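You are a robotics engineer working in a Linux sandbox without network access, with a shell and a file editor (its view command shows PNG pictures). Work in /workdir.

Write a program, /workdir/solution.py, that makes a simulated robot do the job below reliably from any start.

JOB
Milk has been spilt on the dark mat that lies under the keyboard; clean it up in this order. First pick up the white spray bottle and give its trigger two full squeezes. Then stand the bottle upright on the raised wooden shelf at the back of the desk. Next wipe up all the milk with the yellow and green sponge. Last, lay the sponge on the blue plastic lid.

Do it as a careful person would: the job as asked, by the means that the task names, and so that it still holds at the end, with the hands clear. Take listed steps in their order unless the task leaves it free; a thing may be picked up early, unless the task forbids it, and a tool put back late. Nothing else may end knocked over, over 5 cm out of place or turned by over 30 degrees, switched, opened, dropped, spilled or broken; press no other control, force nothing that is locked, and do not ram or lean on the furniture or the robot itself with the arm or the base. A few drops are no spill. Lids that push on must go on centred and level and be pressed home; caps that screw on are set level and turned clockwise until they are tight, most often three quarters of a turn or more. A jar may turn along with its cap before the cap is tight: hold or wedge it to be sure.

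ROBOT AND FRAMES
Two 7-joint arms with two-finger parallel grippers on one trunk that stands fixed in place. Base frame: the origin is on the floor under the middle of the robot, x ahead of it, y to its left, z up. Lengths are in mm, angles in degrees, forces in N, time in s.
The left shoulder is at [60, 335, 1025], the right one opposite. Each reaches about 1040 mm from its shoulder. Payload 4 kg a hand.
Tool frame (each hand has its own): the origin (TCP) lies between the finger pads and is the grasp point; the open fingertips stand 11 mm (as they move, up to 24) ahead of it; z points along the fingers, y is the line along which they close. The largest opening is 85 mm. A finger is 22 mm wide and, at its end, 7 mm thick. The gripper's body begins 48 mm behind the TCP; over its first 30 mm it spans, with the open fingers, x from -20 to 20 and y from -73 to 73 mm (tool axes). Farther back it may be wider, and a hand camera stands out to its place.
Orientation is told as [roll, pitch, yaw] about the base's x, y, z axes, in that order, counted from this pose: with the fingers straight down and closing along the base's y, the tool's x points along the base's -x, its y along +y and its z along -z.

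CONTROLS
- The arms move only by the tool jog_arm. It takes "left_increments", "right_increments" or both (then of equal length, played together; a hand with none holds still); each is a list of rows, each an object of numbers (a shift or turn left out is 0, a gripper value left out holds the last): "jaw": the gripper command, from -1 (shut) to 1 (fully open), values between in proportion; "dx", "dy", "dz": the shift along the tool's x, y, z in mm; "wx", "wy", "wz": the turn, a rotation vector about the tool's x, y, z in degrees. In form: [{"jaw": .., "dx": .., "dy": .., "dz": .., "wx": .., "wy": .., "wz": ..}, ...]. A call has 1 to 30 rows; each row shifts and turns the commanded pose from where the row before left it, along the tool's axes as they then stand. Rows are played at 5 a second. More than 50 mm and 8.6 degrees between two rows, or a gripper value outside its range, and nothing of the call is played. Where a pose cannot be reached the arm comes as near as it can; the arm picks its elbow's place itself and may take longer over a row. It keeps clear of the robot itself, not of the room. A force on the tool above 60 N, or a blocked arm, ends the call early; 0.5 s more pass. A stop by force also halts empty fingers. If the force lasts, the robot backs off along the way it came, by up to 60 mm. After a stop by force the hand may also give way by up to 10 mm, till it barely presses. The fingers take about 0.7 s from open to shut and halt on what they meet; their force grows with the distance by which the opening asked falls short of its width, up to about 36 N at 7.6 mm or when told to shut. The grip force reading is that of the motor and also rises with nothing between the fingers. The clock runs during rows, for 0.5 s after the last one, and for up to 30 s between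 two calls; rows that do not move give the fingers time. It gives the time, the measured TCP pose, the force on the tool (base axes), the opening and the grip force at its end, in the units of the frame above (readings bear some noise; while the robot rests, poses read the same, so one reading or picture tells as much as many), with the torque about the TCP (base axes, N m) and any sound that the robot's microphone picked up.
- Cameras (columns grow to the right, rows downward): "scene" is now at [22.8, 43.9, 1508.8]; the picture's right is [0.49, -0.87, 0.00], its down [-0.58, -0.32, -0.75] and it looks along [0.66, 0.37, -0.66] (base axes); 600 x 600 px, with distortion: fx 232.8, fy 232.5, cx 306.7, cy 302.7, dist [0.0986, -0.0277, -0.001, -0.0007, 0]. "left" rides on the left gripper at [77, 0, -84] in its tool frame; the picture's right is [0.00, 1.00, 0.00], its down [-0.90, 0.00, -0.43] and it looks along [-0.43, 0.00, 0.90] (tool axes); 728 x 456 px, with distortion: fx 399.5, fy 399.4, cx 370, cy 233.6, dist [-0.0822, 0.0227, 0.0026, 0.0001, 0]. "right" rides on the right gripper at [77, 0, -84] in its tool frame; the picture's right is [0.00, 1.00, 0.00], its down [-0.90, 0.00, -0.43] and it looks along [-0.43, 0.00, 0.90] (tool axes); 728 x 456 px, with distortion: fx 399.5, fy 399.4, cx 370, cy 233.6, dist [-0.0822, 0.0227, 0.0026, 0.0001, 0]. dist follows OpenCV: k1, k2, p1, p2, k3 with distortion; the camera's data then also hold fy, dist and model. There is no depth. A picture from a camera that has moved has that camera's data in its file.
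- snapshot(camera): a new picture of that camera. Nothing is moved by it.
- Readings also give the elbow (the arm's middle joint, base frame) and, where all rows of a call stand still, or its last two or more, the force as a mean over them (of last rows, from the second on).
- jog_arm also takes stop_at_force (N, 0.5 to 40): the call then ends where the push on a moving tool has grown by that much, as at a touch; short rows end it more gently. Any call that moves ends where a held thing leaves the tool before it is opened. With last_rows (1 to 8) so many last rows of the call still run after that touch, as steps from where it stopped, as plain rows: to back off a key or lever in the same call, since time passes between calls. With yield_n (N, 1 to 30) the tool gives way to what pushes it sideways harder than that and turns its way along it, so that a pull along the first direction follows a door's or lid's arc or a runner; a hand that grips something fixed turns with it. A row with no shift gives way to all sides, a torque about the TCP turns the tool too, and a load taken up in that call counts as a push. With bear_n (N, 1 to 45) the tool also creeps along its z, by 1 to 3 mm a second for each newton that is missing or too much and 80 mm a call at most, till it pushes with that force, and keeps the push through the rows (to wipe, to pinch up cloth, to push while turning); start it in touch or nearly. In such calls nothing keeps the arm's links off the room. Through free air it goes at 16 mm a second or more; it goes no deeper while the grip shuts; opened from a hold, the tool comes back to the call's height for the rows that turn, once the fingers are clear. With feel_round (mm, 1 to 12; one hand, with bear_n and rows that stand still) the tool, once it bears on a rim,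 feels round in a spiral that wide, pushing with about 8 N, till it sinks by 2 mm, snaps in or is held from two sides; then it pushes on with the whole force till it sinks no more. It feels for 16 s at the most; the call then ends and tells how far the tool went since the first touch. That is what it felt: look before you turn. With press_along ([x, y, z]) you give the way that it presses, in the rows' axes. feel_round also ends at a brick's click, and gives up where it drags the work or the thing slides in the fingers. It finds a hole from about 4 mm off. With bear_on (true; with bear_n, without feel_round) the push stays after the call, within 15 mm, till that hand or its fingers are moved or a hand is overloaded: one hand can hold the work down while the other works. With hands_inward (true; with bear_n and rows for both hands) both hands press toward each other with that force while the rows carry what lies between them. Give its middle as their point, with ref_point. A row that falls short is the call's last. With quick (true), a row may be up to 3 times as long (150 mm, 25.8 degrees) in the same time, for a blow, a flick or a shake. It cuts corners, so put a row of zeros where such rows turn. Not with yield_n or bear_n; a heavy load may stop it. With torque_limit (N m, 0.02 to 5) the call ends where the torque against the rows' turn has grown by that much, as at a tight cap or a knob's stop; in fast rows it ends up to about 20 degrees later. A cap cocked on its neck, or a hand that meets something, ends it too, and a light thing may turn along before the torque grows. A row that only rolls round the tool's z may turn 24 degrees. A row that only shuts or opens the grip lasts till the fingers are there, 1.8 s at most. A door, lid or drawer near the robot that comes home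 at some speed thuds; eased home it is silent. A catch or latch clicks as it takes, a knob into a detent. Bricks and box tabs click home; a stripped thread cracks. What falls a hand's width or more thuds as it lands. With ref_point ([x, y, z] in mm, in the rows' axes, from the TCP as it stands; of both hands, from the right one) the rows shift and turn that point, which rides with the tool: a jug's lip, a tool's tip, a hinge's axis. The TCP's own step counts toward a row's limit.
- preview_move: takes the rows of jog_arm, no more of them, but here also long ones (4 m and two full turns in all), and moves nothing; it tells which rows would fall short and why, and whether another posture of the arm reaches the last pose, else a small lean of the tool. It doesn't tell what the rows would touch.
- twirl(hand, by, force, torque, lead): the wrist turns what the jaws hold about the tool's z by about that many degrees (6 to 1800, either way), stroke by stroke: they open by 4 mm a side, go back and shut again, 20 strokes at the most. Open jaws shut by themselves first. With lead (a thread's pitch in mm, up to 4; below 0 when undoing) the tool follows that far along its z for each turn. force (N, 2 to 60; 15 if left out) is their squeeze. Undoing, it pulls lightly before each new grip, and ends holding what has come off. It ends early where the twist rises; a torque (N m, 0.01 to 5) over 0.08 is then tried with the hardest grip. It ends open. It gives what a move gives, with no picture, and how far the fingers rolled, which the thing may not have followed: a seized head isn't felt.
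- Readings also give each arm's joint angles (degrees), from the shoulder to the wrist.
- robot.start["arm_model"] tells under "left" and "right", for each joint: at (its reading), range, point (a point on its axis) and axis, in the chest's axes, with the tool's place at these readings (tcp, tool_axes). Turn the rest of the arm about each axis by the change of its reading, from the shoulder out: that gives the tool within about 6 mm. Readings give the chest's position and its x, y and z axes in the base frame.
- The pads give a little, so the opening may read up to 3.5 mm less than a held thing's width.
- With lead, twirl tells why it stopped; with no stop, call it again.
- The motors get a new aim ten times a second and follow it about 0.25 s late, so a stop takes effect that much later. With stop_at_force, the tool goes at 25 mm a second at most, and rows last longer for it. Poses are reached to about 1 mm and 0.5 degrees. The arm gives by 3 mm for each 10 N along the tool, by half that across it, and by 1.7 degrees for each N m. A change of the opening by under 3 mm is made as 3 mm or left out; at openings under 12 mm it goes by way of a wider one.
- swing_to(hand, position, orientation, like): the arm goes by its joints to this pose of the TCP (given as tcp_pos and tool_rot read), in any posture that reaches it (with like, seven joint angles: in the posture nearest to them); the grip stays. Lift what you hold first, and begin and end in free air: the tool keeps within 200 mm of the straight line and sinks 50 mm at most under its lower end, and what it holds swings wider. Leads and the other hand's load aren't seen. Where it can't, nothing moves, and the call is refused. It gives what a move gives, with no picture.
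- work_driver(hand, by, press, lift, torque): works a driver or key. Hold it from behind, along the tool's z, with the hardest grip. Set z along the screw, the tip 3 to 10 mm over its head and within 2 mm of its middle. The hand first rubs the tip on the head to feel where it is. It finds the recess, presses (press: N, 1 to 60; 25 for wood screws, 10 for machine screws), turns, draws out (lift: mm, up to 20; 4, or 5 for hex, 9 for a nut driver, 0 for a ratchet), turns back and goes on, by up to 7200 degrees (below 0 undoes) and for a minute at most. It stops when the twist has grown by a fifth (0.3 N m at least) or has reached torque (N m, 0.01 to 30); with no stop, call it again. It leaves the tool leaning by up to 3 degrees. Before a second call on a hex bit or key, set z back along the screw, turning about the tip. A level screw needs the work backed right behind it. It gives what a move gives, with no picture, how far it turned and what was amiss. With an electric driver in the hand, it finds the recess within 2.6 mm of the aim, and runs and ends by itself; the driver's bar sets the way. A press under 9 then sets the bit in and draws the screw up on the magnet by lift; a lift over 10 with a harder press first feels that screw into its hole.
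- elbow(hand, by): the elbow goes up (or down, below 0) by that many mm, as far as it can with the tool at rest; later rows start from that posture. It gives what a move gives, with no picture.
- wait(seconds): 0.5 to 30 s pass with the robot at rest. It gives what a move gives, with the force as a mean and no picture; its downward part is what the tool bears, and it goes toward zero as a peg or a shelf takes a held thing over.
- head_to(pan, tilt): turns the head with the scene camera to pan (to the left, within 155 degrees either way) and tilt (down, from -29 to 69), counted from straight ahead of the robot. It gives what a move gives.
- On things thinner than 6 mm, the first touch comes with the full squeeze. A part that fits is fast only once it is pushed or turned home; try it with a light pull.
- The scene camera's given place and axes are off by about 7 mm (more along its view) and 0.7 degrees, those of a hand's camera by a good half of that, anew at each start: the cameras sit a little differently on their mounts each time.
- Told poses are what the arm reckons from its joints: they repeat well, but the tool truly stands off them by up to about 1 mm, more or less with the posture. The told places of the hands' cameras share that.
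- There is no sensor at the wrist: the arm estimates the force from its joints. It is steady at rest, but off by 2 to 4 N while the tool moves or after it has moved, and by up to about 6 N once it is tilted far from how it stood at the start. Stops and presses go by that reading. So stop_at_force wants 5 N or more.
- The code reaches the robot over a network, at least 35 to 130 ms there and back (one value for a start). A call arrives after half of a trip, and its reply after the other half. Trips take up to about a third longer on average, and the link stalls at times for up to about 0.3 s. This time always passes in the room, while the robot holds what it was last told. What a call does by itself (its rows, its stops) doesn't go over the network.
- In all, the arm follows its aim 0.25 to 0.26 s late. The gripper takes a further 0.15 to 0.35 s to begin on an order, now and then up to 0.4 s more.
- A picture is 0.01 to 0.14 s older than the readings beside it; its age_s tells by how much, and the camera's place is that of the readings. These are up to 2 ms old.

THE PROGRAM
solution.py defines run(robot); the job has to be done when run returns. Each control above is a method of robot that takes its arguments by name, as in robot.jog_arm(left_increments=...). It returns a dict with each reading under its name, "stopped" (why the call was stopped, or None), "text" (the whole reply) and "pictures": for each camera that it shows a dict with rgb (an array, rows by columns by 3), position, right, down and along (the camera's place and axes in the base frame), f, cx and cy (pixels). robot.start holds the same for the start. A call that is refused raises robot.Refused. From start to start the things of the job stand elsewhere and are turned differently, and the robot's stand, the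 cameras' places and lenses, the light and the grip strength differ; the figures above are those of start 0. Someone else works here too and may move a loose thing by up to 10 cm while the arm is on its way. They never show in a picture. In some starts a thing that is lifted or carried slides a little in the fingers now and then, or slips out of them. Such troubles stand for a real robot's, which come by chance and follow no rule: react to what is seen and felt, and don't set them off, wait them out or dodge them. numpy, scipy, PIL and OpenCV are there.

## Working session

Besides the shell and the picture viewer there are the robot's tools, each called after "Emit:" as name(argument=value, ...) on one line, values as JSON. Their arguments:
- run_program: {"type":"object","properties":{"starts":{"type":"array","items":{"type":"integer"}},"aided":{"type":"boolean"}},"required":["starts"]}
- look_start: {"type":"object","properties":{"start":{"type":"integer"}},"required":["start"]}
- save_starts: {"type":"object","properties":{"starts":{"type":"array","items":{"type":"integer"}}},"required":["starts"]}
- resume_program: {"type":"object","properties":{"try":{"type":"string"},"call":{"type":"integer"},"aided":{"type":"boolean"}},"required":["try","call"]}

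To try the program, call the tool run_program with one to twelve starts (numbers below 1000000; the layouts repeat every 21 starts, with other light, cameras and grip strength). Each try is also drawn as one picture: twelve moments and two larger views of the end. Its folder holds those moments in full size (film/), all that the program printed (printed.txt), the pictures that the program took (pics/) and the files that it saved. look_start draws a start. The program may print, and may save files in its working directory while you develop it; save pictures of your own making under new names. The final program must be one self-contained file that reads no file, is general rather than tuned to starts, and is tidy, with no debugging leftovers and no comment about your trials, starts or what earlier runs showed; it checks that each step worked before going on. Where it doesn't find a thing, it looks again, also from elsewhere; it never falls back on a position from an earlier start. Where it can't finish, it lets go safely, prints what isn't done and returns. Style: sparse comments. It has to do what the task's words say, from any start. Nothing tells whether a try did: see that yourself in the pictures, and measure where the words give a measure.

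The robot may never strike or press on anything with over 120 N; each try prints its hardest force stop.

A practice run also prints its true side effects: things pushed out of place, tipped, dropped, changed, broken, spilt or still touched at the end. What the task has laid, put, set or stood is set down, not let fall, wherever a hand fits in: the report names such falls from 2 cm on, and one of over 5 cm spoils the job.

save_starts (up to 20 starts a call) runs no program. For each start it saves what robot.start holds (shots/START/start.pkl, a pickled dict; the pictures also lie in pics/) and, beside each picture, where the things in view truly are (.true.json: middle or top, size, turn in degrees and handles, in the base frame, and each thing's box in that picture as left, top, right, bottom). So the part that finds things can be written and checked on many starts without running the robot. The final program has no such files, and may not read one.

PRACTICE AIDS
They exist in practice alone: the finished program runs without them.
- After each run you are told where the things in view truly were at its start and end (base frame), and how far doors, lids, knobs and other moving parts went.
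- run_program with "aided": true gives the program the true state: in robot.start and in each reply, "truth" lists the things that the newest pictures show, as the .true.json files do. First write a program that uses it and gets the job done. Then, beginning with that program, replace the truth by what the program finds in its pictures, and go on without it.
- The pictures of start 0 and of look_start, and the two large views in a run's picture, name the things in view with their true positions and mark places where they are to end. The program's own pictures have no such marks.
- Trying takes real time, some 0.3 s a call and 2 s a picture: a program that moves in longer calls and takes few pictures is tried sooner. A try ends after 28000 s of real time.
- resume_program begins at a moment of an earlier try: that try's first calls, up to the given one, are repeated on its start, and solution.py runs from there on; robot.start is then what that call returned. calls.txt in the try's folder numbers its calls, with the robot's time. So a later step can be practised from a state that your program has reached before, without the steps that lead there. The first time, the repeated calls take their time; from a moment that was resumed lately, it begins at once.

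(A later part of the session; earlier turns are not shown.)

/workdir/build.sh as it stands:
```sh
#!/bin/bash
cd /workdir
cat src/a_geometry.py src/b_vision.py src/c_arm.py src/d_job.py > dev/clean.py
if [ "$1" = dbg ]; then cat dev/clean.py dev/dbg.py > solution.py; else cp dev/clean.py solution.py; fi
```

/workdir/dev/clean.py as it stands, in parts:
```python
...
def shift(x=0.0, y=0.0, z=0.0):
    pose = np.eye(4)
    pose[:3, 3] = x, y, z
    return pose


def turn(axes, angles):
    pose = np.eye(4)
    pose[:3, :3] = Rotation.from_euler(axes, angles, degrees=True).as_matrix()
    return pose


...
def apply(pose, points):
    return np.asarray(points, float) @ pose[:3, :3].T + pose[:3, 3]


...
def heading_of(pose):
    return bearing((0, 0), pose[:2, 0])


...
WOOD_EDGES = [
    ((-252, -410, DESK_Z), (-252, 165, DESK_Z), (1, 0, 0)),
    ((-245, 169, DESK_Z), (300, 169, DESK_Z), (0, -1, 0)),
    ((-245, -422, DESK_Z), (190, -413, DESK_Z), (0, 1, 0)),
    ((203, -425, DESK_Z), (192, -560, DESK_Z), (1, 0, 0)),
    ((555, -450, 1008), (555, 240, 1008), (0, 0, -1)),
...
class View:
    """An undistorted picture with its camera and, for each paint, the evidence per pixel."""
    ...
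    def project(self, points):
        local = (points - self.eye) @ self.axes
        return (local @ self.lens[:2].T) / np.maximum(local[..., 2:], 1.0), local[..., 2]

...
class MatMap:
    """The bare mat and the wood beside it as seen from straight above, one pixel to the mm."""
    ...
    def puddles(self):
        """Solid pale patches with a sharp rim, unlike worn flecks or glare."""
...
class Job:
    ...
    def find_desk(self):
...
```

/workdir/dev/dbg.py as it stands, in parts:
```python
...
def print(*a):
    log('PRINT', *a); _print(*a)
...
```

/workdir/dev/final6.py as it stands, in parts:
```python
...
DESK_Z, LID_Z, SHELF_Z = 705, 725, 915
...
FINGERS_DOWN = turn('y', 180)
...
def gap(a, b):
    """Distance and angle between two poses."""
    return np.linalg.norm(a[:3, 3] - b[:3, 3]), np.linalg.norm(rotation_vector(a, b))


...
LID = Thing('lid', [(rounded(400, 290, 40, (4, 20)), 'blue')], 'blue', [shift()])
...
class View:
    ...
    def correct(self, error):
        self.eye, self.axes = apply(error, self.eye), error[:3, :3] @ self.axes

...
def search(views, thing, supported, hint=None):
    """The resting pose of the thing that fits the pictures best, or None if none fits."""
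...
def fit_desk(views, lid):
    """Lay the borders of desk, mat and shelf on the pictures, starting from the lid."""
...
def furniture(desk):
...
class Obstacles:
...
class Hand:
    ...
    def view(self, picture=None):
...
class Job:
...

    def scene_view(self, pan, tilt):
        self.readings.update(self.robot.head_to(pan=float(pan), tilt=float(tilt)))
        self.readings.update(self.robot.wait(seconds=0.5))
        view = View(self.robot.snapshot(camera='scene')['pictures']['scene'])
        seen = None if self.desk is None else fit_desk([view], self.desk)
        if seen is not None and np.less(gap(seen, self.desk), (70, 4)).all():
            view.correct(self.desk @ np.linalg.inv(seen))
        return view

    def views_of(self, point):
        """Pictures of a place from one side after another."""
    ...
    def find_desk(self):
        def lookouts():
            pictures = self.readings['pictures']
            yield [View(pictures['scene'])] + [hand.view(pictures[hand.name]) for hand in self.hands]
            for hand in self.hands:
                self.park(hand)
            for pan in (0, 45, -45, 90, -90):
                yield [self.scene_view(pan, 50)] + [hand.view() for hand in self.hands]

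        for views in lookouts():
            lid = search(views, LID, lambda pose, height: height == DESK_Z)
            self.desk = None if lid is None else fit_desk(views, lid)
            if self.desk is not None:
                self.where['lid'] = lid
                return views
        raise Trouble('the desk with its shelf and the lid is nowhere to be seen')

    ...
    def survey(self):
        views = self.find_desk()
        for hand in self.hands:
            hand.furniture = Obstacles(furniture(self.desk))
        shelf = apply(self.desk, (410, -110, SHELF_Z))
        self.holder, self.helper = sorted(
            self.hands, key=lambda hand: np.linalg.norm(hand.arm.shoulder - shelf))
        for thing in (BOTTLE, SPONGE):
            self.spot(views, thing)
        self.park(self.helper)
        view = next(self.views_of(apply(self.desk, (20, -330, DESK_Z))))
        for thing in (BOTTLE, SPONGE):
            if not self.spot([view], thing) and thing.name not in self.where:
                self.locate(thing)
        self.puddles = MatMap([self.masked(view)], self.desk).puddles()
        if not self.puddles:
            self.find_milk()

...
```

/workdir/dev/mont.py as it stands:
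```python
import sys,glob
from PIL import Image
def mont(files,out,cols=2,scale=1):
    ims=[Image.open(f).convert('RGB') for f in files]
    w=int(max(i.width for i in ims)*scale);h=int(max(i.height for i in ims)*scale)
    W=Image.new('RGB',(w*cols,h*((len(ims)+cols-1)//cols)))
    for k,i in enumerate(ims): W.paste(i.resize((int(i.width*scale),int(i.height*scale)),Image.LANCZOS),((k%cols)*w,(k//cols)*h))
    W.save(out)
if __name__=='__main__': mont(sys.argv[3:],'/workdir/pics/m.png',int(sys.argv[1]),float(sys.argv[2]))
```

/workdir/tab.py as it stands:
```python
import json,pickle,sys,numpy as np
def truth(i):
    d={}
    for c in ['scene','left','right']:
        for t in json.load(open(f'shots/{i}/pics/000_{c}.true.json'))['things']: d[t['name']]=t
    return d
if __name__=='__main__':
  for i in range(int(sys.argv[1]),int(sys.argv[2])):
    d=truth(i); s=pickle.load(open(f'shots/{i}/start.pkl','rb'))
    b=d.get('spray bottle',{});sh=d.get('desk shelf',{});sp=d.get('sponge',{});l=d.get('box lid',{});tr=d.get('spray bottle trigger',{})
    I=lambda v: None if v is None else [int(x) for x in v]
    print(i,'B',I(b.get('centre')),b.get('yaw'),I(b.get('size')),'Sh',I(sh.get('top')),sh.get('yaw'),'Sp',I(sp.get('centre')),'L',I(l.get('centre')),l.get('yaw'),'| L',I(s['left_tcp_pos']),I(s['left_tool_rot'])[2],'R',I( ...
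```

```bash
cd /workdir; cat dev/fake.py; cat runs/047_start7031/pics/111_left.json; ls shots | tr '\n' ' '; cat dev/dbg.py
```

```text
# kinematic stand-in for the robot: checks planning only
import sys,pickle,time,os,traceback
os.environ['OMP_NUM_THREADS']='1'; os.chdir('/workdir'); sys.path.insert(0,'/workdir')
exec(open('dev/clean.py').read())
from tab import truth
cv2.setNumThreads(1)
def tbottle(t): return shift(t['centre'][0],t['centre'][1],t['centre'][2]-135)@turn('z',t['yaw'])@shift(3)
def tsponge(t):
    k=np.array(t['corners']); e1,e2=k[1]-k[0],k[2]-k[1]; e=e1 if np.linalg.norm(e1)>np.linalg.norm(e2) else e2
    return shift(t['centre'][0],t['centre'][1],705)@turn('z',bearing((0,0),e))
class Fake:
    class Refused(Exception): pass
    def __init__(s,i,seed):
        s.start=pickle.load(open(f'shots/{i}/start.pkl','rb')); s.r=dict(s.start); s.A={h:Arm(s.start['arm_model'][h],shift(*s.start['chest position'])) for h in('left','right')}
        T=truth(i); s.D=shift(*T['box lid']['centre'][:2])@turn('z',T['box lid']['yaw']); s.w={'bottle':tbottle(T['spray bottle']),'sponge':tsponge(T['sponge']),'lid':raised(s.D,705)}
        if seed:
            g=np.random.default_rng(seed*100+i); base=dict(s.w)
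            while 1:
                for k in('bottle','sponge'): s.w[k]=shift(*g.uniform(-70,70,2))@base[k]@turn('z',g.uniform(0,360))
                b,p=[apply(np.linalg.inv(s.D),s.w[k][:3,3]) for k in('bottle','sponge')]
                if -200<b[0]<215 and b[1]<-205 and p[0]>-215 and p[1]<-200 and p[1]>-400 and np.linalg.norm(b-p)>130: break
        s.n=0; s.log=[]
        if seed: s.log.append('B%s S%s'%(np.round(b[:2]),np.round(p[:2])))
    def set(s,h,q,T=None):
        T=s.A[h].forward(q[None])[0][0] if T is None else T; s.r[h+'_joint angles']=q; s.r[h+'_tcp_pos']=T[:3,3]; s.r[h+'_tool_rot']=Rotation.from_matrix((T@FINGERS_DOWN)[:3,:3]).as_euler('xyz',degrees=True)
    def jog_arm(s,stop_at_force=None,**k):
        s.n+=1; (key,rows),=k.items(); h=key.split('_')[0]; T0=T=shift(*s.r[h+'_tcp_pos'])@turn('xyz',s.r[h+'_tool_rot'])@FINGERS_DOWN; P=[]
        for r in rows:
            assert np.linalg.norm([r['dx'],r['dy'],r['dz']])<=50 and np.linalg.norm([r['wx'],r['wy'],r['wz']])<=8.6
            M=shift(r['dx'],r['dy'],r['dz']); M[:3,:3]=Rotation.from_rotvec([r['wx'],r['wy'],r['wz']],degrees=True).as_matrix(); T=T@M; P.append(T)
            if 'jaw' in r:
                w=(r['jaw']+1)*42.5; s.r[h+'_grip_width'],s.r[h+'_grip_force']=(28,30) if w<1 else (38,7) if abs(w-36)<.1 else (49,30) if abs(w-38)<.1 else (w,0)
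        stop=None
        if stop_at_force==5: P[-1]=raised(P[-1],12); stop='touch'
        q,m=s.A[h].follow(s.r[h+'_joint angles'],T0,P,Obstacles([block(shift(z=-5000),(0,0,0),(1,1,1))]),NO_LOAD,True)
        if not np.isfinite(m[0]): s.log.append('JOGFAIL')
        s.set(h,q[0],P[-1]); return dict(s.r,stopped=stop,text='click')
    def wait(s,seconds): return dict(s.r)
    def swing_to(s,hand,position,orientation,like): s.n+=1; s.set(hand,np.array(like)); return dict(s.r,stopped=None)
class J(Job):
    def find_desk(s): s.desk=s.robot.D; s.where['lid']=s.robot.w['lid']; return []
    def spot(s,views,thing):
        if thing.name not in s.where: s.where[thing.name]=s.robot.w[thing.name]
        return True
    def find_lid(s): pass
    def scene_view(s,*a): return None
    def masked(s,v): return v
    def pick(s,thing,grasps,onward):
        t=time.time(); r=Job.pick(s,thing,grasps,onward)
        if r:
            g=s.holding[1].tool; s.robot.log.append(f"{thing.name[0]}{'N' if g[2,3]>150 and g[2,3]<220 else ''}({bearing((0,0),g[:2,2]+1e-3*g[:2,0]):.0f},{np.degrees(np.arcsin(min(1,-g[2,2]))):.0f})")
        else: s.robot.log.append('nopick')
        return r
    def d(s,T): p=np.linalg.inv(s.desk)@T; return f'{p[0,3]:.0f},{p[1,3]:.0f},{heading_of(p):.0f}'
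    def place(s,sp): n=s.holding[0].name; Job.place(s,sp); s.robot.log.append('>'+s.d(s.where[n]))
    def squeeze(s,p,side):
        if not s.squeezes: B=s.where['bottle']; s.robot.log.append('ST['+s.d(B)+f' miss {wrap(heading_of(B)-bearing(s.puddles[0].mean(0),B[:3,3])):.0f}]')
        Job.squeeze(s,p,side)
    def rub(s,p):
        rub=s.best_carry(*s.wipings(p)(s.holding[1],s.holder.pose))[1]; P=[t@np.linalg.inv(s.holding[1].held) for t in rub]
        F=np.linalg.inv(shift(*p.mean(0))@turn('z',heading_of(P[0]))); L=apply(F,[t[:3,3] for t in P])
        Job.rub(s,p); s.robot.log.append(f'rub h{wrap(heading_of(P[0])-heading_of(s.desk)):.0f} n{len(P)//3} x{L[:,0].min():.0f}..{L[:,0].max():.0f} y{L[:,1].min():.0f}..{L[:,1].max():.0f}')
    def rise(s,h): s.robot.log.append('RISE'); Job.rise(s,h)
class MatMap:
    def __init__(m,views,desk):
        xs,ys=np.meshgrid(np.arange(-104,-41,4),np.arange(-544,-472,4)); m.points=apply(desk,np.stack([xs,ys,xs*0+706],-1))
    def puddles(m): return [m.points.reshape(-1,3)]
    def leftovers(m,a,b): return []
Hand.view=lambda s,p=None:None
hanging_pose=lambda v,e:e
mounting_error=lambda v,t:np.zeros(3)
class View:
    def __init__(s,*a): pass
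def one(a):
    r=Fake(*a); t=time.time(); job=J(r)
    try:
        for st in(job.survey,job.spray,job.shelve,job.wipe,job.lay_sponge,job.finish):
            for k in range(6):
                try: st(); break
                except Trouble as e:
                    if k==5: raise
                    r.log.append(f'RETRY({e})'); job.let_go()
    except Trouble as e: r.log.append(f'TROUBLE {st.__name__} {e}')
    except Exception: r.log.append(traceback.format_exc())
    return f'{a} {time.time()-t:.0f}s n{r.n} '+' '.join(r.log)
if __name__=='__main__':
    import multiprocessing as mp
    L=eval(sys.argv[1])
    with mp.Pool(2) as p:
        for x in p.imap(one,L): print(x,flush=True)
{"position": [536.6, 140.1, 898.2], "right": [0.5625, -0.8268, 0.0016], "down": [-0.8153, -0.555, -0.1653], "along": [0.1375, 0.0917, -0.9863], "f": 399.5, "cx": 370.0, "cy": 233.6, "fy": 399.4, "dist": [-0.0822, 0.0227, 0.0026, 0.0001, 0], "model": "radial", "age_s": 0.019}0 1 10 11 12 13 14 15 16 17 18 19 2 20 21 22 23 24 25 26 27 28 29 3 30 31 32 33 34 35 36 37 38 39 4 5 6 7 8 9 

# ======================================================== dev logging
import time as _time, traceback as _tb
np.set_printoptions(precision=1, suppress=True, linewidth=200)
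_L = []
_T = {}
_S = {'t': 0, 'n': 0}
def log(*a):
    with open('log.txt', 'a') as f:
        f.write(f"[{_S['n']} {_S['t']:.0f}s] " + ' '.join(str(x) for x in a) + '\n')
def _truth(r):
    for t in r.get('truth') or []:
        o = _T.get(t['name'])
        if o and t['name'] in ('spray bottle', 'sponge', 'box lid') and np.linalg.norm(np.subtract(o['centre'], t['centre'])) > 8 and t['name'].split()[-1] not in _S.setdefault('touched', set()):
            log('MOVED', t['name'], o['centre'], t['centre'])
        _T[t['name']] = t
def _tpose(name):
    t = _T.get({'bottle': 'spray bottle', 'sponge': 'sponge', 'lid': 'box lid'}[name])
    if t is None: return None
    if name == 'bottle': return shift(t['centre'][0], t['centre'][1], t['centre'][2] - 135) @ turn('z', t.get('yaw', 0)) @ shift(3)
    if name == 'sponge':
        if 'corners' not in t: return shift(*t['centre'])
        k = np.array(t['corners']); e1, e2 = k[1] - k[0], k[2] - k[1]; e = e1 if np.linalg.norm(e1) > np.linalg.norm(e2) else e2
        return shift(t['centre'][0], t['centre'][1], t['centre'][2] - 16) @ turn('z', bearing((0, 0), e))
    return shift(*t['centre'][:2], 705) @ turn('z', t['yaw'])
def _fmt(p): return f"{p[:3, 3]} h{heading_of(p):.0f} up{np.degrees(np.arccos(np.clip(p[2, 2], -1, 1))):.0f}"
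class _Proxy:
    def __init__(s, robot):
        s._r = robot; s.start = robot.start; s.Refused = robot.Refused; _truth(robot.start); s.pics = 0
    def __getattr__(s, name):
        f = getattr(s._r, name)
        def call(**k):
            _S['n'] += 1
            try: r = f(**k)
            except s._r.Refused as e:
                log('  REFUSED', name, str(e)[:300]); raise
            _S['t'] = r.get('time', _S['t']); _truth(r)
            h = k.get('hand') or next((x.split('_')[0] for x in k if x.endswith('_increments')), None)
            if h:
                rows = k.get(h + '_increments') or []
                snd = [l for l in r['text'].split('\n') if 'sound' in l.lower() or 'heard' in l.lower()]
                log('  ', name[:5], h[0], len(rows) or '', {a: b for a, b in k.items() if a in ('stop_at_force', 'bear_n')} or '', rows and 'jaw' in rows[-1] and f"jaw{(rows[-1]['jaw'] + 1) * 42.5:.0f}" or '',
                    np.array(r[h + '_tcp_pos']), 'F', np.array(r[h + '_ft_force']), 'w', r[h + '_grip_width'], 'g', r[h + '_grip_force'], ('STOP ' + r['stopped']) if r['stopped'] else '', snd or '', '|q', np.round(r[h + '_joint angles']).astype(int))
                if 'short' in r['text'] or 'near as' in r['text']: log('TEXT', r['text'][:400].replace(chr(10), ' / '))
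                if rows and abs(rows[-1].get('jaw', 9) - (38 / 42.5 - 1)) < 1e-6 and 'truth' in s.start: call2 = s.snapshot(camera=h)
            elif name == 'wait' and k['seconds'] > 0.6: log('PRINT recheck', [(r[h + '_grip_width'], r[h + '_grip_force']) for h in ('left', 'right')])
            elif name == 'snapshot': log('   snap', k['camera'], 'trigger', _T.get('spray bottle trigger', {}).get('now'))
            return r
        return call
def _wrapm(cls, name, after=None):
    f = getattr(cls, name)
    def g(s, *a, **k):
        if not after: log(name, *[x.name for x in a if isinstance(x, (Thing, Hand))])
        t = _time.process_time()
        r = f(s, *a, **k)
        if after: after(s, r, *a)
        return r
    setattr(cls, name, g)
for _n in 'survey spray shelve wipe lay_sponge finish pick place release rise park let_go squeeze rub find_milk touch_down'.split():
    if hasattr(Job, _n): _wrapm(Job, _n)
_wrapm(Job, 'approach', lambda s, r, thing, g: (r and _S.setdefault('touched', set()).add(thing.name), r or log('approach FAILED')))
_wrapm(Job, 'find_lid', lambda s, r: log('lid', _fmt(s.where['lid'])))
def _spot(s, r, views, thing):
    t = _tpose(thing.name); p = s.where.get(thing.name)
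    e = ''
    if r and t is not None:
        sym = 360 if thing is BOTTLE else 180
        e = f"err {(p - t)[:3, 3]} {(heading_of(p) - heading_of(t) + sym / 2) % sym - sym / 2:.1f}"
    log('spot', thing.name, _fmt(p) if r else 'NONE', e)
_wrapm(Job, 'spot', _spot)
_wrapm(Job, 'find_desk', lambda s, r: log('desk', _fmt(s.desk), 'lid', _fmt(s.where['lid']), 'cam', [h.camera_error for h in s.hands]))
_wrapm(MatMap, 'puddles', lambda s, r: log('puddles', [(len(p), p.mean(0)) for p in r]))
_wrapm(MatMap, 'leftovers', lambda s, r, *a: log('leftovers', [(len(p), p.mean(0)) for p in r]))
def _savemap(s, r, *a):
    _S['m'] = _S.get('m', 0) + 1
    cv2.imwrite(f"map{_S['m']}.png", np.where(r.seen, np.clip(r.shade * 1.5, 0, 255), 0).astype(np.uint8))
_wrapm(Job, 'scan', _savemap)
_hp = hanging_pose
def hanging_pose(view, expected):
    r = _hp(view, expected)
    log('hanging', None if r is None else (_fmt(r), 'vs expected', (r - expected)[:3, 3], round(gap(r, expected)[1], 1)), 'true', _T.get('spray bottle', {}).get('centre'))
    return r
_glide = Hand.glide
_JOB = []
_ji = Job.__init__
def _jinit(s, r): _ji(s, r); _JOB.append(s)
Job.__init__ = _jinit
def _gl(s, route, *a, **k):
    job = _JOB[-1]
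    free = Obstacles([block(shift(z=-5000), (0, 0, 0), (1, 1, 1))])
    q0 = s.joints
    pq = s.arm.follow(q0, s.pose, route, free, NO_LOAD, True)[0]
    try: return _glide(s, route, *a, **k)
    finally:
        if job.desk is not None:
            ob = Obstacles(furniture(job.desk) + TRUNK)
            el = lambda q: s.arm.forward(np.array(q).reshape(1, 7))[1][0, 3]
            def cl(q):
                j = s.arm.forward(np.array(q).reshape(1, 7))[1]
                sh, e, w = j[:, 1:2], j[:, 3:4], j[:, 5:6]
                c = np.hstack([sh + np.array([.45, .65, .85, 1])[:, None] * (e - sh), e + np.array([.25, .5, .75, 1])[:, None] * (w - e)])
                return ob.clearance(c, np.r_[np.full(4, 70), np.full(4, 62)])[0]
            log('GLIDE', s.name, 'from', el(q0), 'pred', el(pq), 'real', el(s.joints), 'err %.0f' % np.linalg.norm(el(pq) - el(s.joints)), 'clear pred %.0f real %.0f' % (cl(pq), cl(s.joints)))
Hand.glide = _gl
_print = print
def print(*a):
    log('PRINT', *a); _print(*a)
_run = run
def run(robot):
    t = _time.process_time()
    try: _run(_Proxy(robot))
    except Exception:
        log(_tb.format_exc()); _print(_tb.format_exc()[-600:])
    try: robot.head_to(pan=100, tilt=0)
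    except Exception: pass
    log('END cpu', round(_time.process_time() - t))
```

Emit:
save_starts(starts=[7031])

```text
shots/7031: start.pkl, pics/000_scene.true.json, pics/000_right.true.json, pics/000_left.true.json
```

```bash
cd /workdir; cat > dev/r7031.py <<'EOF'
import sys,pickle,json,os
os.chdir('/workdir'); sys.path.insert(0,'.')
exec(open('dev/clean.py').read())
from PIL import Image
np.set_printoptions(precision=1,suppress=True,linewidth=200)
def load(p):
    d=json.load(open(p[:-4]+'.json')); d['rgb']=np.array(Image.open(p).convert('RGB')); return d
class R:
    start=pickle.load(open('shots/7031/start.pkl','rb'))
j=Job(R()); views=j.find_desk(); print('desk',j.desk[:3,3],heading_of(j.desk),'lid',j.where['lid'][:3,3],heading_of(j.where['lid']))
P='runs/047_start7031/pics/'
for n in ('010_left','096_left','099_left','108_left','111_left'):
    v=View(load(P+n+'.png')); p=MatMap([v],j.desk).puddles()
    print(n,v.eye,[(len(x),apply(np.linalg.inv(j.desk),x).min(0)[:2],apply(np.linalg.inv(j.desk),x).max(0)[:2]) for x in p])
EOF
python3 dev/r7031.py; python3 - <<'EOF'
import sys; sys.path.insert(0,'/workdir')
import os; os.chdir('/workdir')
from tab import truth
T=truth(17); print(T['box lid'],T['sponge'])
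EOF
P=runs/047_start7031/pics; python3 dev/mont.py 2 0.8 $P/096_left.png $P/099_left.png $P/108_left.png $P/111_left.png
```

```text
desk [444.8 468.9   0. ] 45.3 lid [469.2 442.9 705. ] 45.3
010_left [ 357.4  113.1 1212.1] [(2791, array([ -85., -584.]), array([ -32., -516.]))]
096_left [ 604.2  737.6 1184.2] [(634, array([ 115., -468.]), array([ 157., -450.]))]
099_left [ 529.8  360.4 1211.7] [(2793, array([ -92., -594.]), array([ -39., -526.]))]
108_left [507.2 119.2 955.2] []
111_left [536.6 140.1 898.2] []
{'name': 'box lid', 'centre': [474.0, 446.0, 717.0], 'size': [400.0, 290.0, 24.0], 'yaw': 45.0, 'tilt': 0, 'foot_top_z': [705.0, 728.0], 'box': [538, 7, 755, 316]} {'name': 'sponge', 'centre': [552.0, 148.0, 721.0], 'corners': [[572.0, 198.0, 708.0], [498.0, 148.0, 722.0], [532.0, 98.0, 708.0], [606.0, 149.0, 708.0]], 'top_z': 737.0, 'box': [450, 198, 519, 272]}
```

View /workdir/pics/m.png

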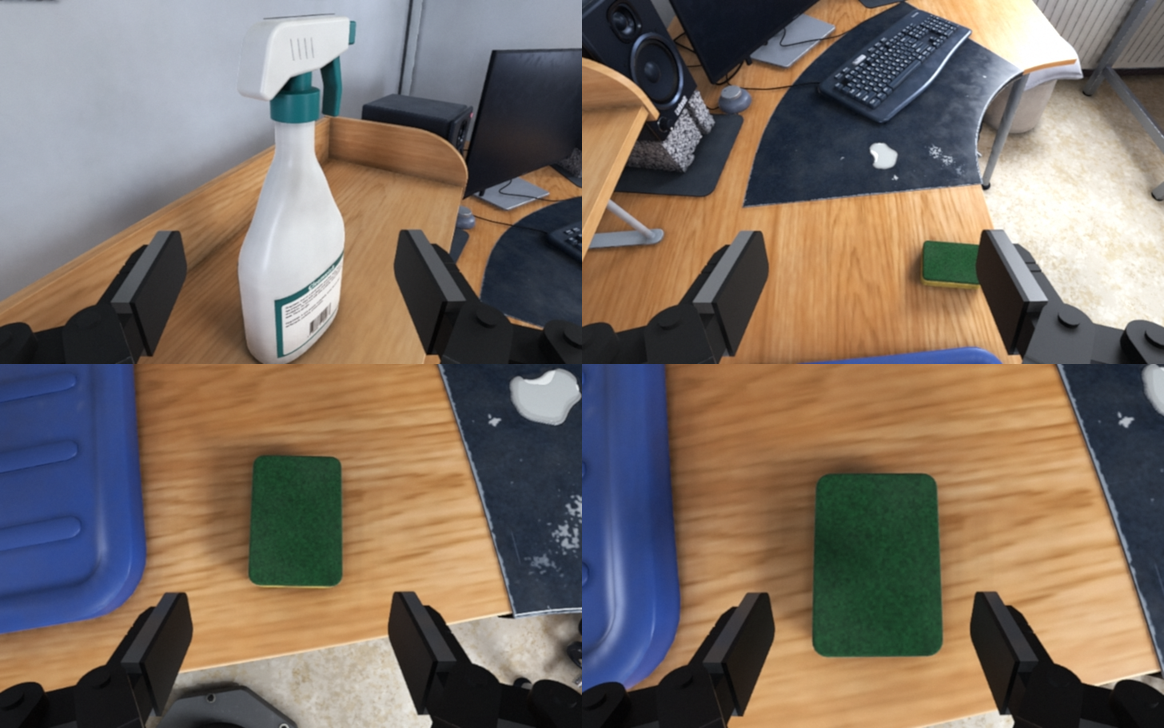

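```bash
cd /workdir; cat > dev/deskov.py <<'EOF'
import sys,pickle,json,os
os.chdir('/workdir'); sys.path.insert(0,'.')
exec(open('dev/clean.py').read())
from PIL import Image
from tab import truth
np.set_printoptions(precision=1,suppress=True,linewidth=200)
i=int(sys.argv[1])
class R:
    start=pickle.load(open(f'shots/{i}/start.pkl','rb'))
j=Job(R()); views=j.find_desk(); T=truth(i)['box lid']; D=shift(*T['centre'][:2])@turn('z',T['yaw'])
print((np.linalg.inv(D)@j.desk)[:2,3],heading_of(np.linalg.inv(D)@j.desk))
ims=[]
for v in views:
    k=2 if v is views[0] else 1
    im=v.rgb.copy(); im[v.wood]=(im[v.wood]*0.6+np.array([100,0,100])*.6).astype(np.uint8); im=cv2.resize(im,None,fx=k,fy=k)
    for F,c in((D,(0,255,0)),(j.desk,(255,255,0))):
        for a,b,_ in WOOD_EDGES:
            px,d=v.project(apply(F,np.linspace(a,b,40)))
            for p in px[d>1]: cv2.circle(im,tuple(np.round(p*k).astype(int).tolist()),1,c,-1)
    ims.append(im)
W=np.zeros((912,800+728,3),np.uint8); W[:800,:800]=ims[0][200:1000,300:1100]; W[:456,800:]=ims[1]; W[456:,800:]=ims[2]
Image.fromarray(W).save('pics/m.png')
EOF
python3 dev/deskov.py 7031
```

```text
[-3.7 37.5] 0.2999999999999984
```

View /workdir/pics/m.png

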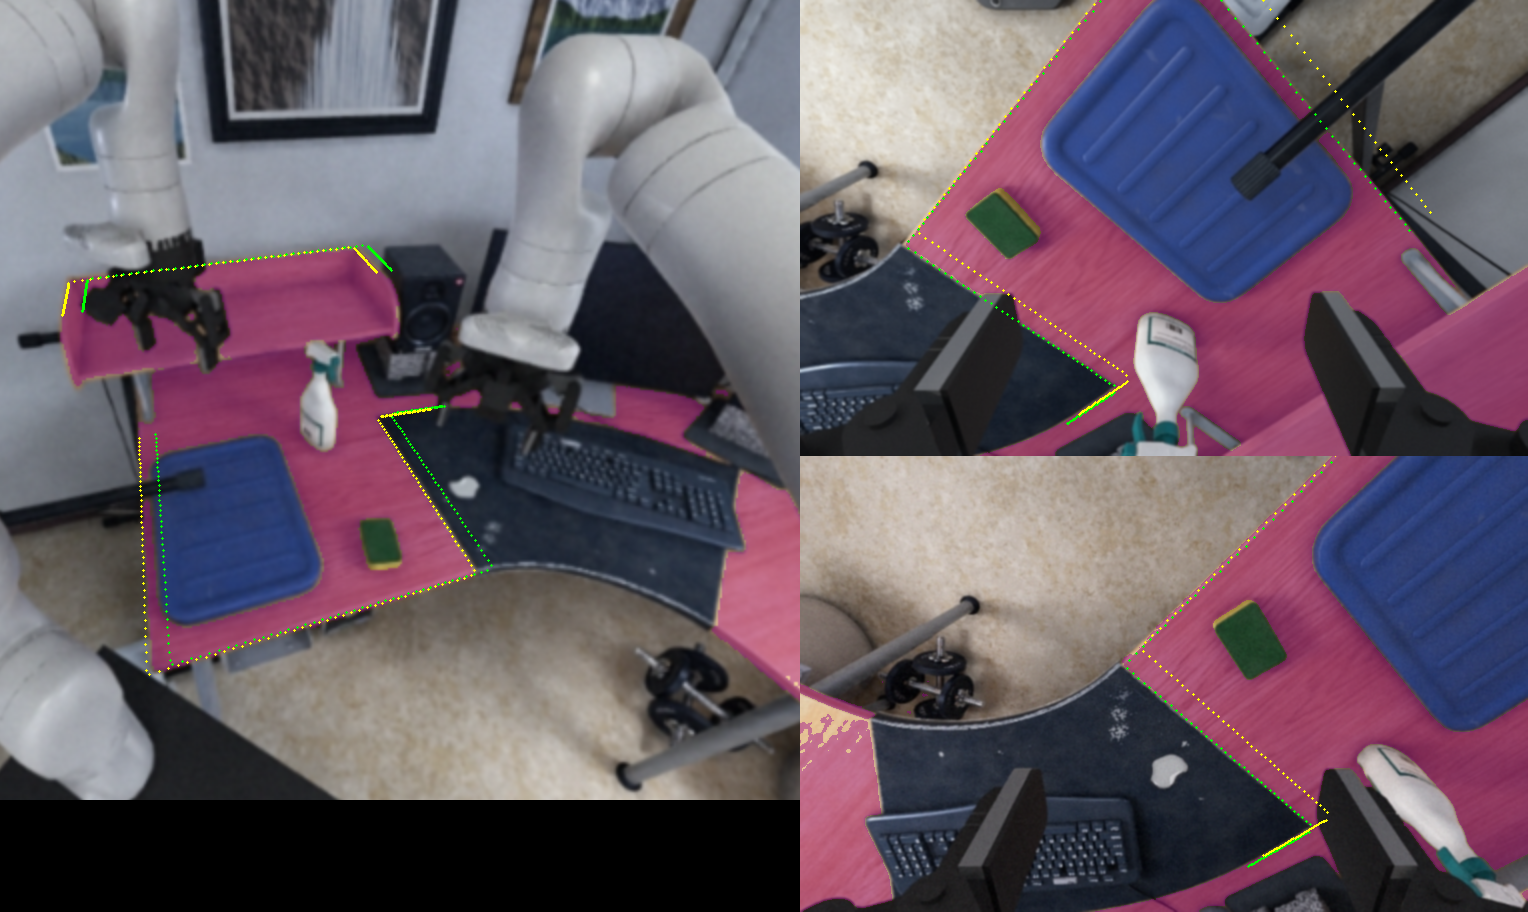

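Emit:
save_starts(starts=[7012,7013,7014,7015,7016,7017,7018,7019,7020,7021,7022,7023,7024,7025,7026,7027,7028,7029,7030,7032])

```text
shots/7012: start.pkl, pics/000_scene.true.json, pics/000_right.true.json, pics/000_left.true.json
shots/7013: start.pkl, pics/000_scene.true.json, pics/000_right.true.json, pics/000_left.true.json
shots/7014: start.pkl, pics/000_scene.true.json, pics/000_right.true.json, pics/000_left.true.json
shots/7015: start.pkl, pics/000_scene.true.json, pics/000_right.true.json, pics/000_left.true.json
shots/7016: start.pkl, pics/000_scene.true.json, pics/000_right.true.json, pics/000_left.true.json
shots/7017: start.pkl, pics/000_scene.true.json, pics/000_right.true.json, pics/000_left.true.json
shots/7018: start.pkl, pics/000_scene.true.json, pics/000_right.true.json, pics/000_left.true.json
shots/7019: start.pkl, pics/000_scene.true.json, pics/000_right.true.json, pics/000_left.true.json
shots/7020: start.pkl, pics/000_scene.true.json, pics/000_right.true.json, pics/000_left.true.json
shots/7021: start.pkl, pics/000_scene.true.json, pics/000_right.true.json, pics/000_left.true.json
shots/7022: start.pkl, pics/000_scene.true.json, pics/000_right.true.json, pics/000_left.true.json
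shots/7023: start.pkl, pics/000_scene.true.json, pics/000_right.true.json, pics/000_left.true.json
shots/7024: start.pkl, pics/000_scene.true.json, pics/000_right.true.json, pics/000_left.true.json
shots/7025: start.pkl, pics/000_scene.true.json, pics/000_right.true.json, pics/000_left.true.json
shots/7026: start.pkl, pics/000_scene.true.json, pics/000_right.true.json, pics/000_left.true.json
shots/7027: start.pkl, pics/000_scene.true.json, pics/000_right.true.json, pics/000_left.true.json
shots/7028: start.pkl, pics/000_scene.true.json, pics/000_right.true.json, pics/000_left.true.json
shots/7029: start.pkl, pics/000_scene.true.json, pics/000_right.true.json, pics/000_left.true.json
shots/7030: start.pkl, pics/000_scene.true.json, pics/000_right.true.json, pics/000_left.true.json
shots/7032: start.pkl, pics/000_scene.true.json, pics/000_right.true.json, pics/000_left.true.json
```

Emit:
save_starts(starts=[7033,7034,7035,7000,7001,7002,7003,7004,7005,7006,7007,7008,7009,7010,7011,6031,6032,6033,6034,6035])

```text
shots/7033: start.pkl, pics/000_scene.true.json, pics/000_right.true.json, pics/000_left.true.json
shots/7034: start.pkl, pics/000_scene.true.json, pics/000_right.true.json, pics/000_left.true.json
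shots/7035: start.pkl, pics/000_scene.true.json, pics/000_right.true.json, pics/000_left.true.json
shots/7000: start.pkl, pics/000_scene.true.json, pics/000_right.true.json, pics/000_left.true.json
shots/7001: start.pkl, pics/000_scene.true.json, pics/000_right.true.json, pics/000_left.true.json
shots/7002: start.pkl, pics/000_scene.true.json, pics/000_right.true.json, pics/000_left.true.json
shots/7003: start.pkl, pics/000_scene.true.json, pics/000_right.true.json, pics/000_left.true.json
shots/7004: start.pkl, pics/000_scene.true.json, pics/000_right.true.json, pics/000_left.true.json
shots/7005: start.pkl, pics/000_scene.true.json, pics/000_right.true.json, pics/000_left.true.json
shots/7006: start.pkl, pics/000_scene.true.json, pics/000_right.true.json, pics/000_left.true.json
shots/7007: start.pkl, pics/000_scene.true.json, pics/000_right.true.json, pics/000_left.true.json
shots/7008: start.pkl, pics/000_scene.true.json, pics/000_right.true.json, pics/000_left.true.json
shots/7009: start.pkl, pics/000_scene.true.json, pics/000_right.true.json, pics/000_left.true.json
shots/7010: start.pkl, pics/000_scene.true.json, pics/000_right.true.json, pics/000_left.true.json
shots/7011: start.pkl, pics/000_scene.true.json, pics/000_right.true.json, pics/000_left.true.json
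shots/6031: start.pkl, pics/000_scene.true.json, pics/000_right.true.json, pics/000_left.true.json
shots/6032: start.pkl, pics/000_scene.true.json, pics/000_right.true.json, pics/000_left.true.json
shots/6033: start.pkl, pics/000_scene.true.json, pics/000_right.true.json, pics/000_left.true.json
shots/6034: start.pkl, pics/000_scene.true.json, pics/000_right.true.json, pics/000_left.true.json
shots/6035: start.pkl, pics/000_scene.true.json, pics/000_right.true.json, pics/000_left.true.json
```

Emit:
save_starts(starts=[6012,6013,6014,6015,6016,6017,6018,6019,6020,6021,6022,6023,6024,6025,6026,6027,6028,6029,6030,4020])

```text
shots/6012: start.pkl, pics/000_scene.true.json, pics/000_right.true.json, pics/000_left.true.json
shots/6013: start.pkl, pics/000_scene.true.json, pics/000_right.true.json, pics/000_left.true.json
shots/6014: start.pkl, pics/000_scene.true.json, pics/000_right.true.json, pics/000_left.true.json
shots/6015: start.pkl, pics/000_scene.true.json, pics/000_right.true.json, pics/000_left.true.json
shots/6016: start.pkl, pics/000_scene.true.json, pics/000_right.true.json, pics/000_left.true.json
shots/6017: start.pkl, pics/000_scene.true.json, pics/000_right.true.json, pics/000_left.true.json
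shots/6018: start.pkl, pics/000_scene.true.json, pics/000_right.true.json, pics/000_left.true.json
shots/6019: start.pkl, pics/000_scene.true.json, pics/000_right.true.json, pics/000_left.true.json
shots/6020: start.pkl, pics/000_scene.true.json, pics/000_right.true.json, pics/000_left.true.json
shots/6021: start.pkl, pics/000_scene.true.json, pics/000_right.true.json, pics/000_left.true.json
shots/6022: start.pkl, pics/000_scene.true.json, pics/000_right.true.json, pics/000_left.true.json
shots/6023: start.pkl, pics/000_scene.true.json, pics/000_right.true.json, pics/000_left.true.json
shots/6024: start.pkl, pics/000_scene.true.json, pics/000_right.true.json, pics/000_left.true.json
shots/6025: start.pkl, pics/000_scene.true.json, pics/000_right.true.json, pics/000_left.true.json
shots/6026: start.pkl, pics/000_scene.true.json, pics/000_right.true.json, pics/000_left.true.json
shots/6027: start.pkl, pics/000_scene.true.json, pics/000_right.true.json, pics/000_left.true.json
shots/6028: start.pkl, pics/000_scene.true.json, pics/000_right.true.json, pics/000_left.true.json
shots/6029: start.pkl, pics/000_scene.true.json, pics/000_right.true.json, pics/000_left.true.json
shots/6030: start.pkl, pics/000_scene.true.json, pics/000_right.true.json, pics/000_left.true.json
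shots/4020: start.pkl, pics/000_scene.true.json, pics/000_right.true.json, pics/000_left.true.json
```

```bash
cd /workdir; cat > dev/deskev.py <<'EOF'
import sys,pickle,json,os,glob
os.environ['OMP_NUM_THREADS']='1'
os.chdir('/workdir'); sys.path.insert(0,'.')
exec(open('dev/final6.py').read())
from PIL import Image
from tab import truth
cv2.setNumThreads(1)
np.set_printoptions(precision=0,suppress=True,linewidth=200)
def load(p):
    d=json.load(open(p[:-4]+'.json')); d['rgb']=np.array(Image.open(p).convert('RGB')); return d
def cam(p):
    T=shift(*p['position']); T[:3,:3]=np.column_stack([p['right'],p['down'],p['along']]); return T
def overview(j,i):
    r=sorted(glob.glob(f'runs/*_start{i}'))[0]
    p=[x for x in sorted(glob.glob(r+'/pics/*.png')) if '/000_' not in x and 'scene' not in x][0]
    name=p[:-4].split('_')[-1]; h=[x for x in j.hands if x.name==name][0]; pic=load(p)
    T=cam(pic)@np.linalg.inv(cam(j.readings['pictures'][name]))@h.pose
    j.readings[name+'_tcp_pos']=T[:3,3]; j.readings[name+'_tool_rot']=Rotation.from_matrix((T@FINGERS_DOWN)[:3,:3]).as_euler('xyz',degrees=True)
    return h.view(pic)
def one(i):
    class R: start=pickle.load(open(f'shots/{i}/start.pkl','rb'))
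    j=Job(R()); views=j.find_desk(); T=truth(i)['box lid']; D=shift(*T['centre'][:2])@turn('z',T['yaw'])
    def e(F):
        if F is None: return [99,99,9]
        E=np.linalg.inv(D)@F; return [E[0,3],E[1,3],(heading_of(E)+90)%180-90]
    o=overview(j,i)
    l=search(views[1:]+[o],LID,lambda p,h:h==DESK_Z,j.where['lid'])
    return [i,*e(j.desk),*e(fit_desk(views[1:]+[o],j.desk)),*e(fit_desk([o],j.desk)),*e(fit_desk(views[:1],j.desk)),*e(j.where['lid']),*e(l)]
if __name__=='__main__':
    import multiprocessing as mp
    L=sorted(int(x) for x in os.listdir('shots') if int(x)>1000)
    with mp.Pool(2) as p: A=np.array(p.map(one,L))
    np.save('dev/deskev.npy',A)
    for k,n in enumerate(['joint','hands+ov','ov','scene','lid','lid hands']):
        d=np.hypot(A[:,1+3*k],A[:,2+3*k]); a=np.abs(A[:,3+3*k]); o=np.argsort(-d)[:6]
        print(n,'median %.1f'%np.median(d),'worst',[(int(A[i,0]),round(d[i])) for i in o],'ang max %.1f'%a.max())
EOF
time python3 dev/deskev.py
```

```text
joint median 6.2 worst [(7031, 38), (7009, 30), (7002, 21), (7016, 20), (6022, 19), (7011, 13)] ang max 1.2
hands+ov median 3.0 worst [(6013, 8), (6018, 8), (6027, 7), (6024, 6), (7013, 6), (7030, 6)] ang max 0.9
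ov median 9.6 worst [(4020, 140), (6012, 140), (6013, 140), (6014, 140), (6015, 140), (6026, 140)] ang max 9.0
scene median 11.1 worst [(7031, 38), (7009, 28), (6016, 27), (6014, 27), (6024, 26), (7002, 24)] ang max 1.6
lid median 2.6 worst [(6027, 7), (7014, 7), (7027, 6), (7008, 6), (7031, 5), (7013, 5)] ang max 0.5
lid hands median 2.2 worst [(6027, 7), (7008, 5), (7018, 4), (7014, 4), (6026, 4), (7027, 4)] ang max 0.7
real	0m42.352s
user	1m15.551s
sys	0m3.800s
```

```bash
cd /workdir; cat > solution.py <<'EOF'
import numpy as np
from PIL import Image
def run(robot):
    s = robot.start
    print({k: s[k] for k in s if k.startswith('left')}, s.get('stopped'))
    print(s['text'][:500])
    robot.snapshot(camera='left'); robot.snapshot(camera='scene')
EOF
```

```text
(no output)
```

Emit:
resume_program(try="047_start7031", call=407)

```text
start 7031: the program ran to its end; ended at 726 s after 2 calls; force stops 0; side effects: sponge is still touched; picture: runs/052_start7031/film.png
truly, at the start (base frame, mm): spray bottle middle [767.0, 392.0, 840.0], turned 62.0 degrees; spray bottle trigger middle [750.0, 359.0, 930.0], turned to -0.0 degrees (shut 0.0, open 20.0); desk shelf top [849.0, 651.0, 915.0], turned -45.0 degrees; sponge middle [552.0, 148.0, 721.0]; box lid middle [474.0, 445.0, 717.0], turned 45.0 degrees
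truly, at the end (base frame, mm): spray bottle middle [807.0, 679.0, 1050.0], turned 124.0 degrees; spray bottle trigger middle [828.0, 648.0, 1140.0], turned to -0.0 degrees (shut 0.0, open 20.0); desk shelf top [849.0, 651.0, 915.0], turned -45.0 degrees; sponge middle [506.0, 422.0, 769.0]; box lid middle [474.0, 445.0, 717.0], turned 45.0 degrees
truly, parts that move: spray bottle trigger turns from 0 (shut) to 20 (open) degrees: -0 at the start, -0 to 20 on the way, -0 at the end; loudspeaker volume knob turns from 0 (shut) to 270 (open) degrees: 0 at the start, 0 to 0 on the way, 0 at the end; control key slides from 0 (shut) to 4 (open) mm: -0 at the start, -0 to -0 on the way, -0 at the end; function key slides from 0 (shut) to 4 (open) mm: -0 at the start, -0 to -0 on the way, -0 at the end; shift key slides from 0 (shut) to 4 (open) mm: -0 at the start, -0 to -0 on the way, -0 at the end; alt key slides from 0 (shut) to 4 (open) mm: -0 at the start, -0 to -0 on the way, -0 at the end; caps lock key slides from 0 (shut) to 4 (open) mm: -0 at the start, -0 to -0 on the way, -0 at the end; letter z key slides from 0 (shut) to 4 (open) mm: -0 at the start, -0 to -0 on the way, -0 at the end
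{'left_tcp_pos': [506.6, 423.6, 792.4], 'left_tool_rot': [0.0, 35.1, 86.1], 'left_ft_force': [0.5, -1.8, -0.8], 'left_ft_torque': [0.14, 0.16, -0.13], 'left_grip_width': 36.8, 'left_grip_force': 6.6, 'left_joint angles': [-65.2, 88.1, -88.8, 86.6, 54.1, 79.1, 76.1], 'left_elbow': [226.1, 716.0, 1044.9], "left joints allow a turn about the tool's z of": [110.0, -330.0]} None
time: 725.3
left_tcp_pos: [506.6, 423.6, 792.4]
left_tool_rot: [0.0, 35.1, 86.1]
left_ft_force: [0.5, -1.8, -0.8]
left_ft_torque: [0.14, 0.16, -0.13]
left_grip_width: 36.8
left_grip_force: 6.6
left_joint angles: [-65.2, 88.1, -88.8, 86.6, 54.1, 79.1, 76.1]
left_elbow: [226.1, 716.0, 1044.9]
right_tcp_pos: [380.4, -420.0, 1169.8]
right_tool_rot: [0.1, 0.1, -90.3]
right_ft_force: [-1.4, 2.1, 1.6]
right_ft_torque: [-0.17, -0.23, -0.05]
right_grip_width: 75.9
right_grip_force: 0.0
right_joint angles
```

```bash
cd /workdir; cp dev/final6.py solution.py; ls runs | tail -1; ls runs/$(ls runs | tail -1)/pics
```

```text
052_start7031
460_left.json
460_left.png
461_scene.json
461_scene.png
```

```bash
cd /workdir; P=runs/052_start7031/pics; python3 - <<'EOF'
from PIL import Image
P='/workdir/runs/052_start7031/pics/'
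a=Image.open(P+'460_left.png'); b=Image.open(P+'461_scene.png').crop((150,200,450,430)).resize((900,690),Image.LANCZOS)
W=Image.new('RGB',(1628,690)); W.paste(a,(0,0)); W.paste(b,(728,0)); W.save('/workdir/pics/m.png')
EOF
```

```text
(no output)
```

View /workdir/pics/m.png

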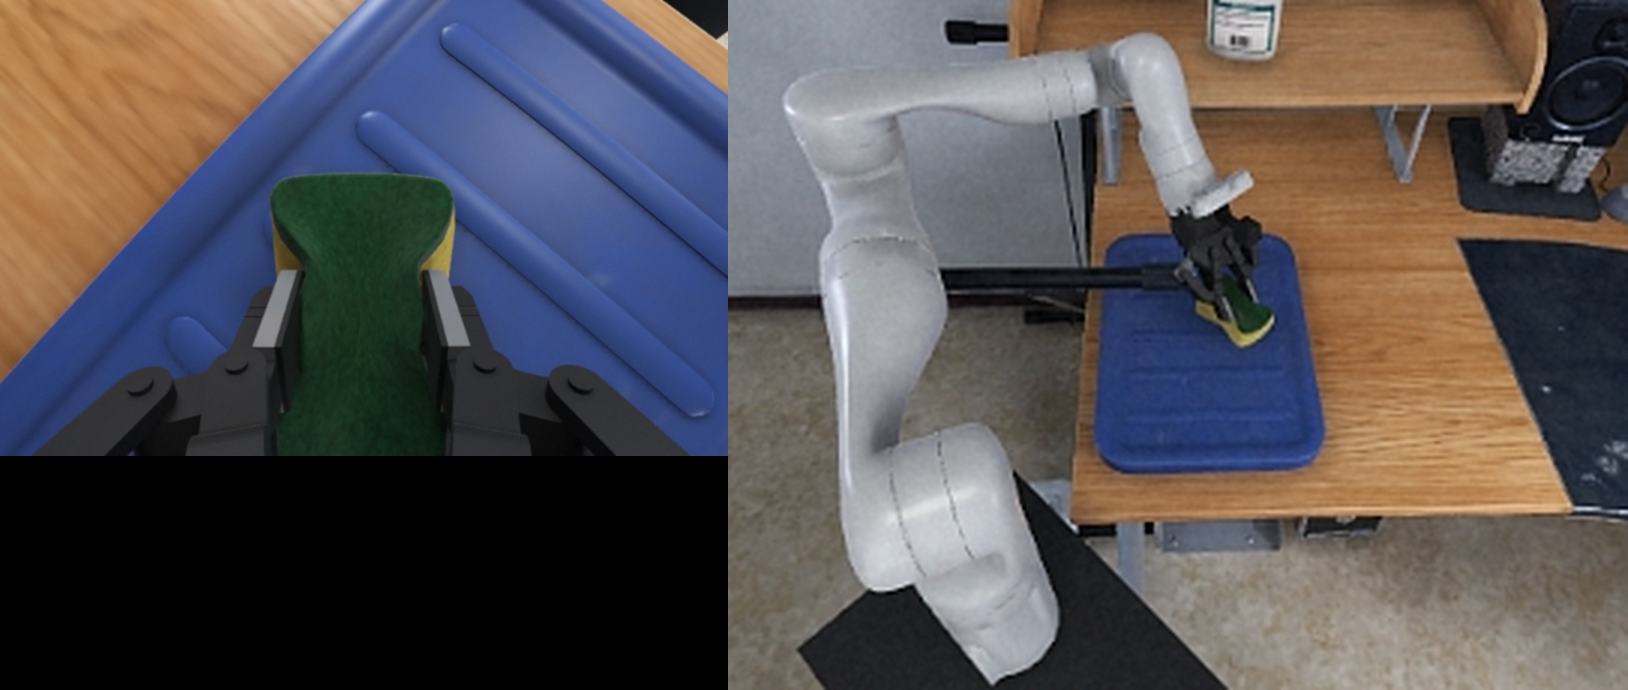

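```bash
cd /workdir; python3 - <<'EOF'
from dev.ed import *
sub(D,'''    def scene_view(self, pan, tilt):
''','''    def desk_in(self, views):
        """The desk's pose as these pictures have it, or the known one if they tell too little."""
        seen = fit_desk(views, self.desk)
        return seen if seen is not None and np.less(gap(seen, self.desk), (80, 4)).all() else self.desk

    def set_desk(self, desk):
        self.desk = desk
        for hand in self.hands:
            hand.furniture = Obstacles(furniture(desk))

    def scene_view(self, pan, tilt):
''')
sub(D,'''        seen = None if self.desk is None else fit_desk([view], self.desk)
        if seen is not None and np.less(gap(seen, self.desk), (70, 4)).all():
            view.correct(self.desk @ np.linalg.inv(seen))
        return view
''','''        if self.desk is not None:
            view.correct(self.desk @ np.linalg.inv(self.desk_in([view])))
        return view
''')
sub(D,'''            self.desk = None if lid is None else fit_desk(views, lid)
            if self.desk is not None:
                self.where['lid'] = lid
''','''            desk = None if lid is None else fit_desk(views, lid)
            if desk is not None:
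                self.set_desk(desk)
                self.where['lid'] = lid
''')
sub(D,'''        for hand in self.hands:
            hand.furniture = Obstacles(furniture(self.desk))
        shelf =''','''        shelf =''')
sub(D,'''        view = next(self.views_of(apply(self.desk, (20, -330, DESK_Z))))
''','''        view = next(self.views_of(apply(self.desk, (20, -330, DESK_Z))))
        # The hands' cameras alone give the truer fit: the head's may be centimetres off.
        self.set_desk(self.desk_in([*views[1:], view]))
''')
EOF
./build.sh; diff dev/final6.py solution.py
sed -i 's/    def find_lid(s): pass/    def find_lid(s): pass\n    def desk_in(s,v): return s.desk/; s/def find_desk(s): s.desk=s.robot.D;/def find_desk(s): s.set_desk(s.robot.D);/' dev/fake.py; grep -n "desk_in\|set_desk" dev/fake.py
```

```text
969a970,979
>     def desk_in(self, views):
>         """The desk's pose as these pictures have it, or the known one if they tell too little."""
>         seen = fit_desk(views, self.desk)
>         return seen if seen is not None and np.less(gap(seen, self.desk), (80, 4)).all() else self.desk
> 
>     def set_desk(self, desk):
>         self.desk = desk
>         for hand in self.hands:
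>             hand.furniture = Obstacles(furniture(desk))
> 
974,976c984,985
<         seen = None if self.desk is None else fit_desk([view], self.desk)
<         if seen is not None and np.less(gap(seen, self.desk), (70, 4)).all():
<             view.correct(self.desk @ np.linalg.inv(seen))
---
>         if self.desk is not None:
>             view.correct(self.desk @ np.linalg.inv(self.desk_in([view])))
1025,1026c1034,1036
<             self.desk = None if lid is None else fit_desk(views, lid)
<             if self.desk is not None:
---
>             desk = None if lid is None else fit_desk(views, lid)
>             if desk is not None:
>                 self.set_desk(desk)
1051,1052d1060
<         for hand in self.hands:
<             hand.furniture = Obstacles(furniture(self.desk))
1059a1068,1069
>         # The hands' cameras alone give the truer fit: the head's may be centimetres off.
>         self.set_desk(self.desk_in([*views[1:], view]))
41:    def find_desk(s): s.set_desk(s.robot.D); s.where['lid']=s.robot.w['lid']; return []
46:    def desk_in(s,v): return s.desk
```

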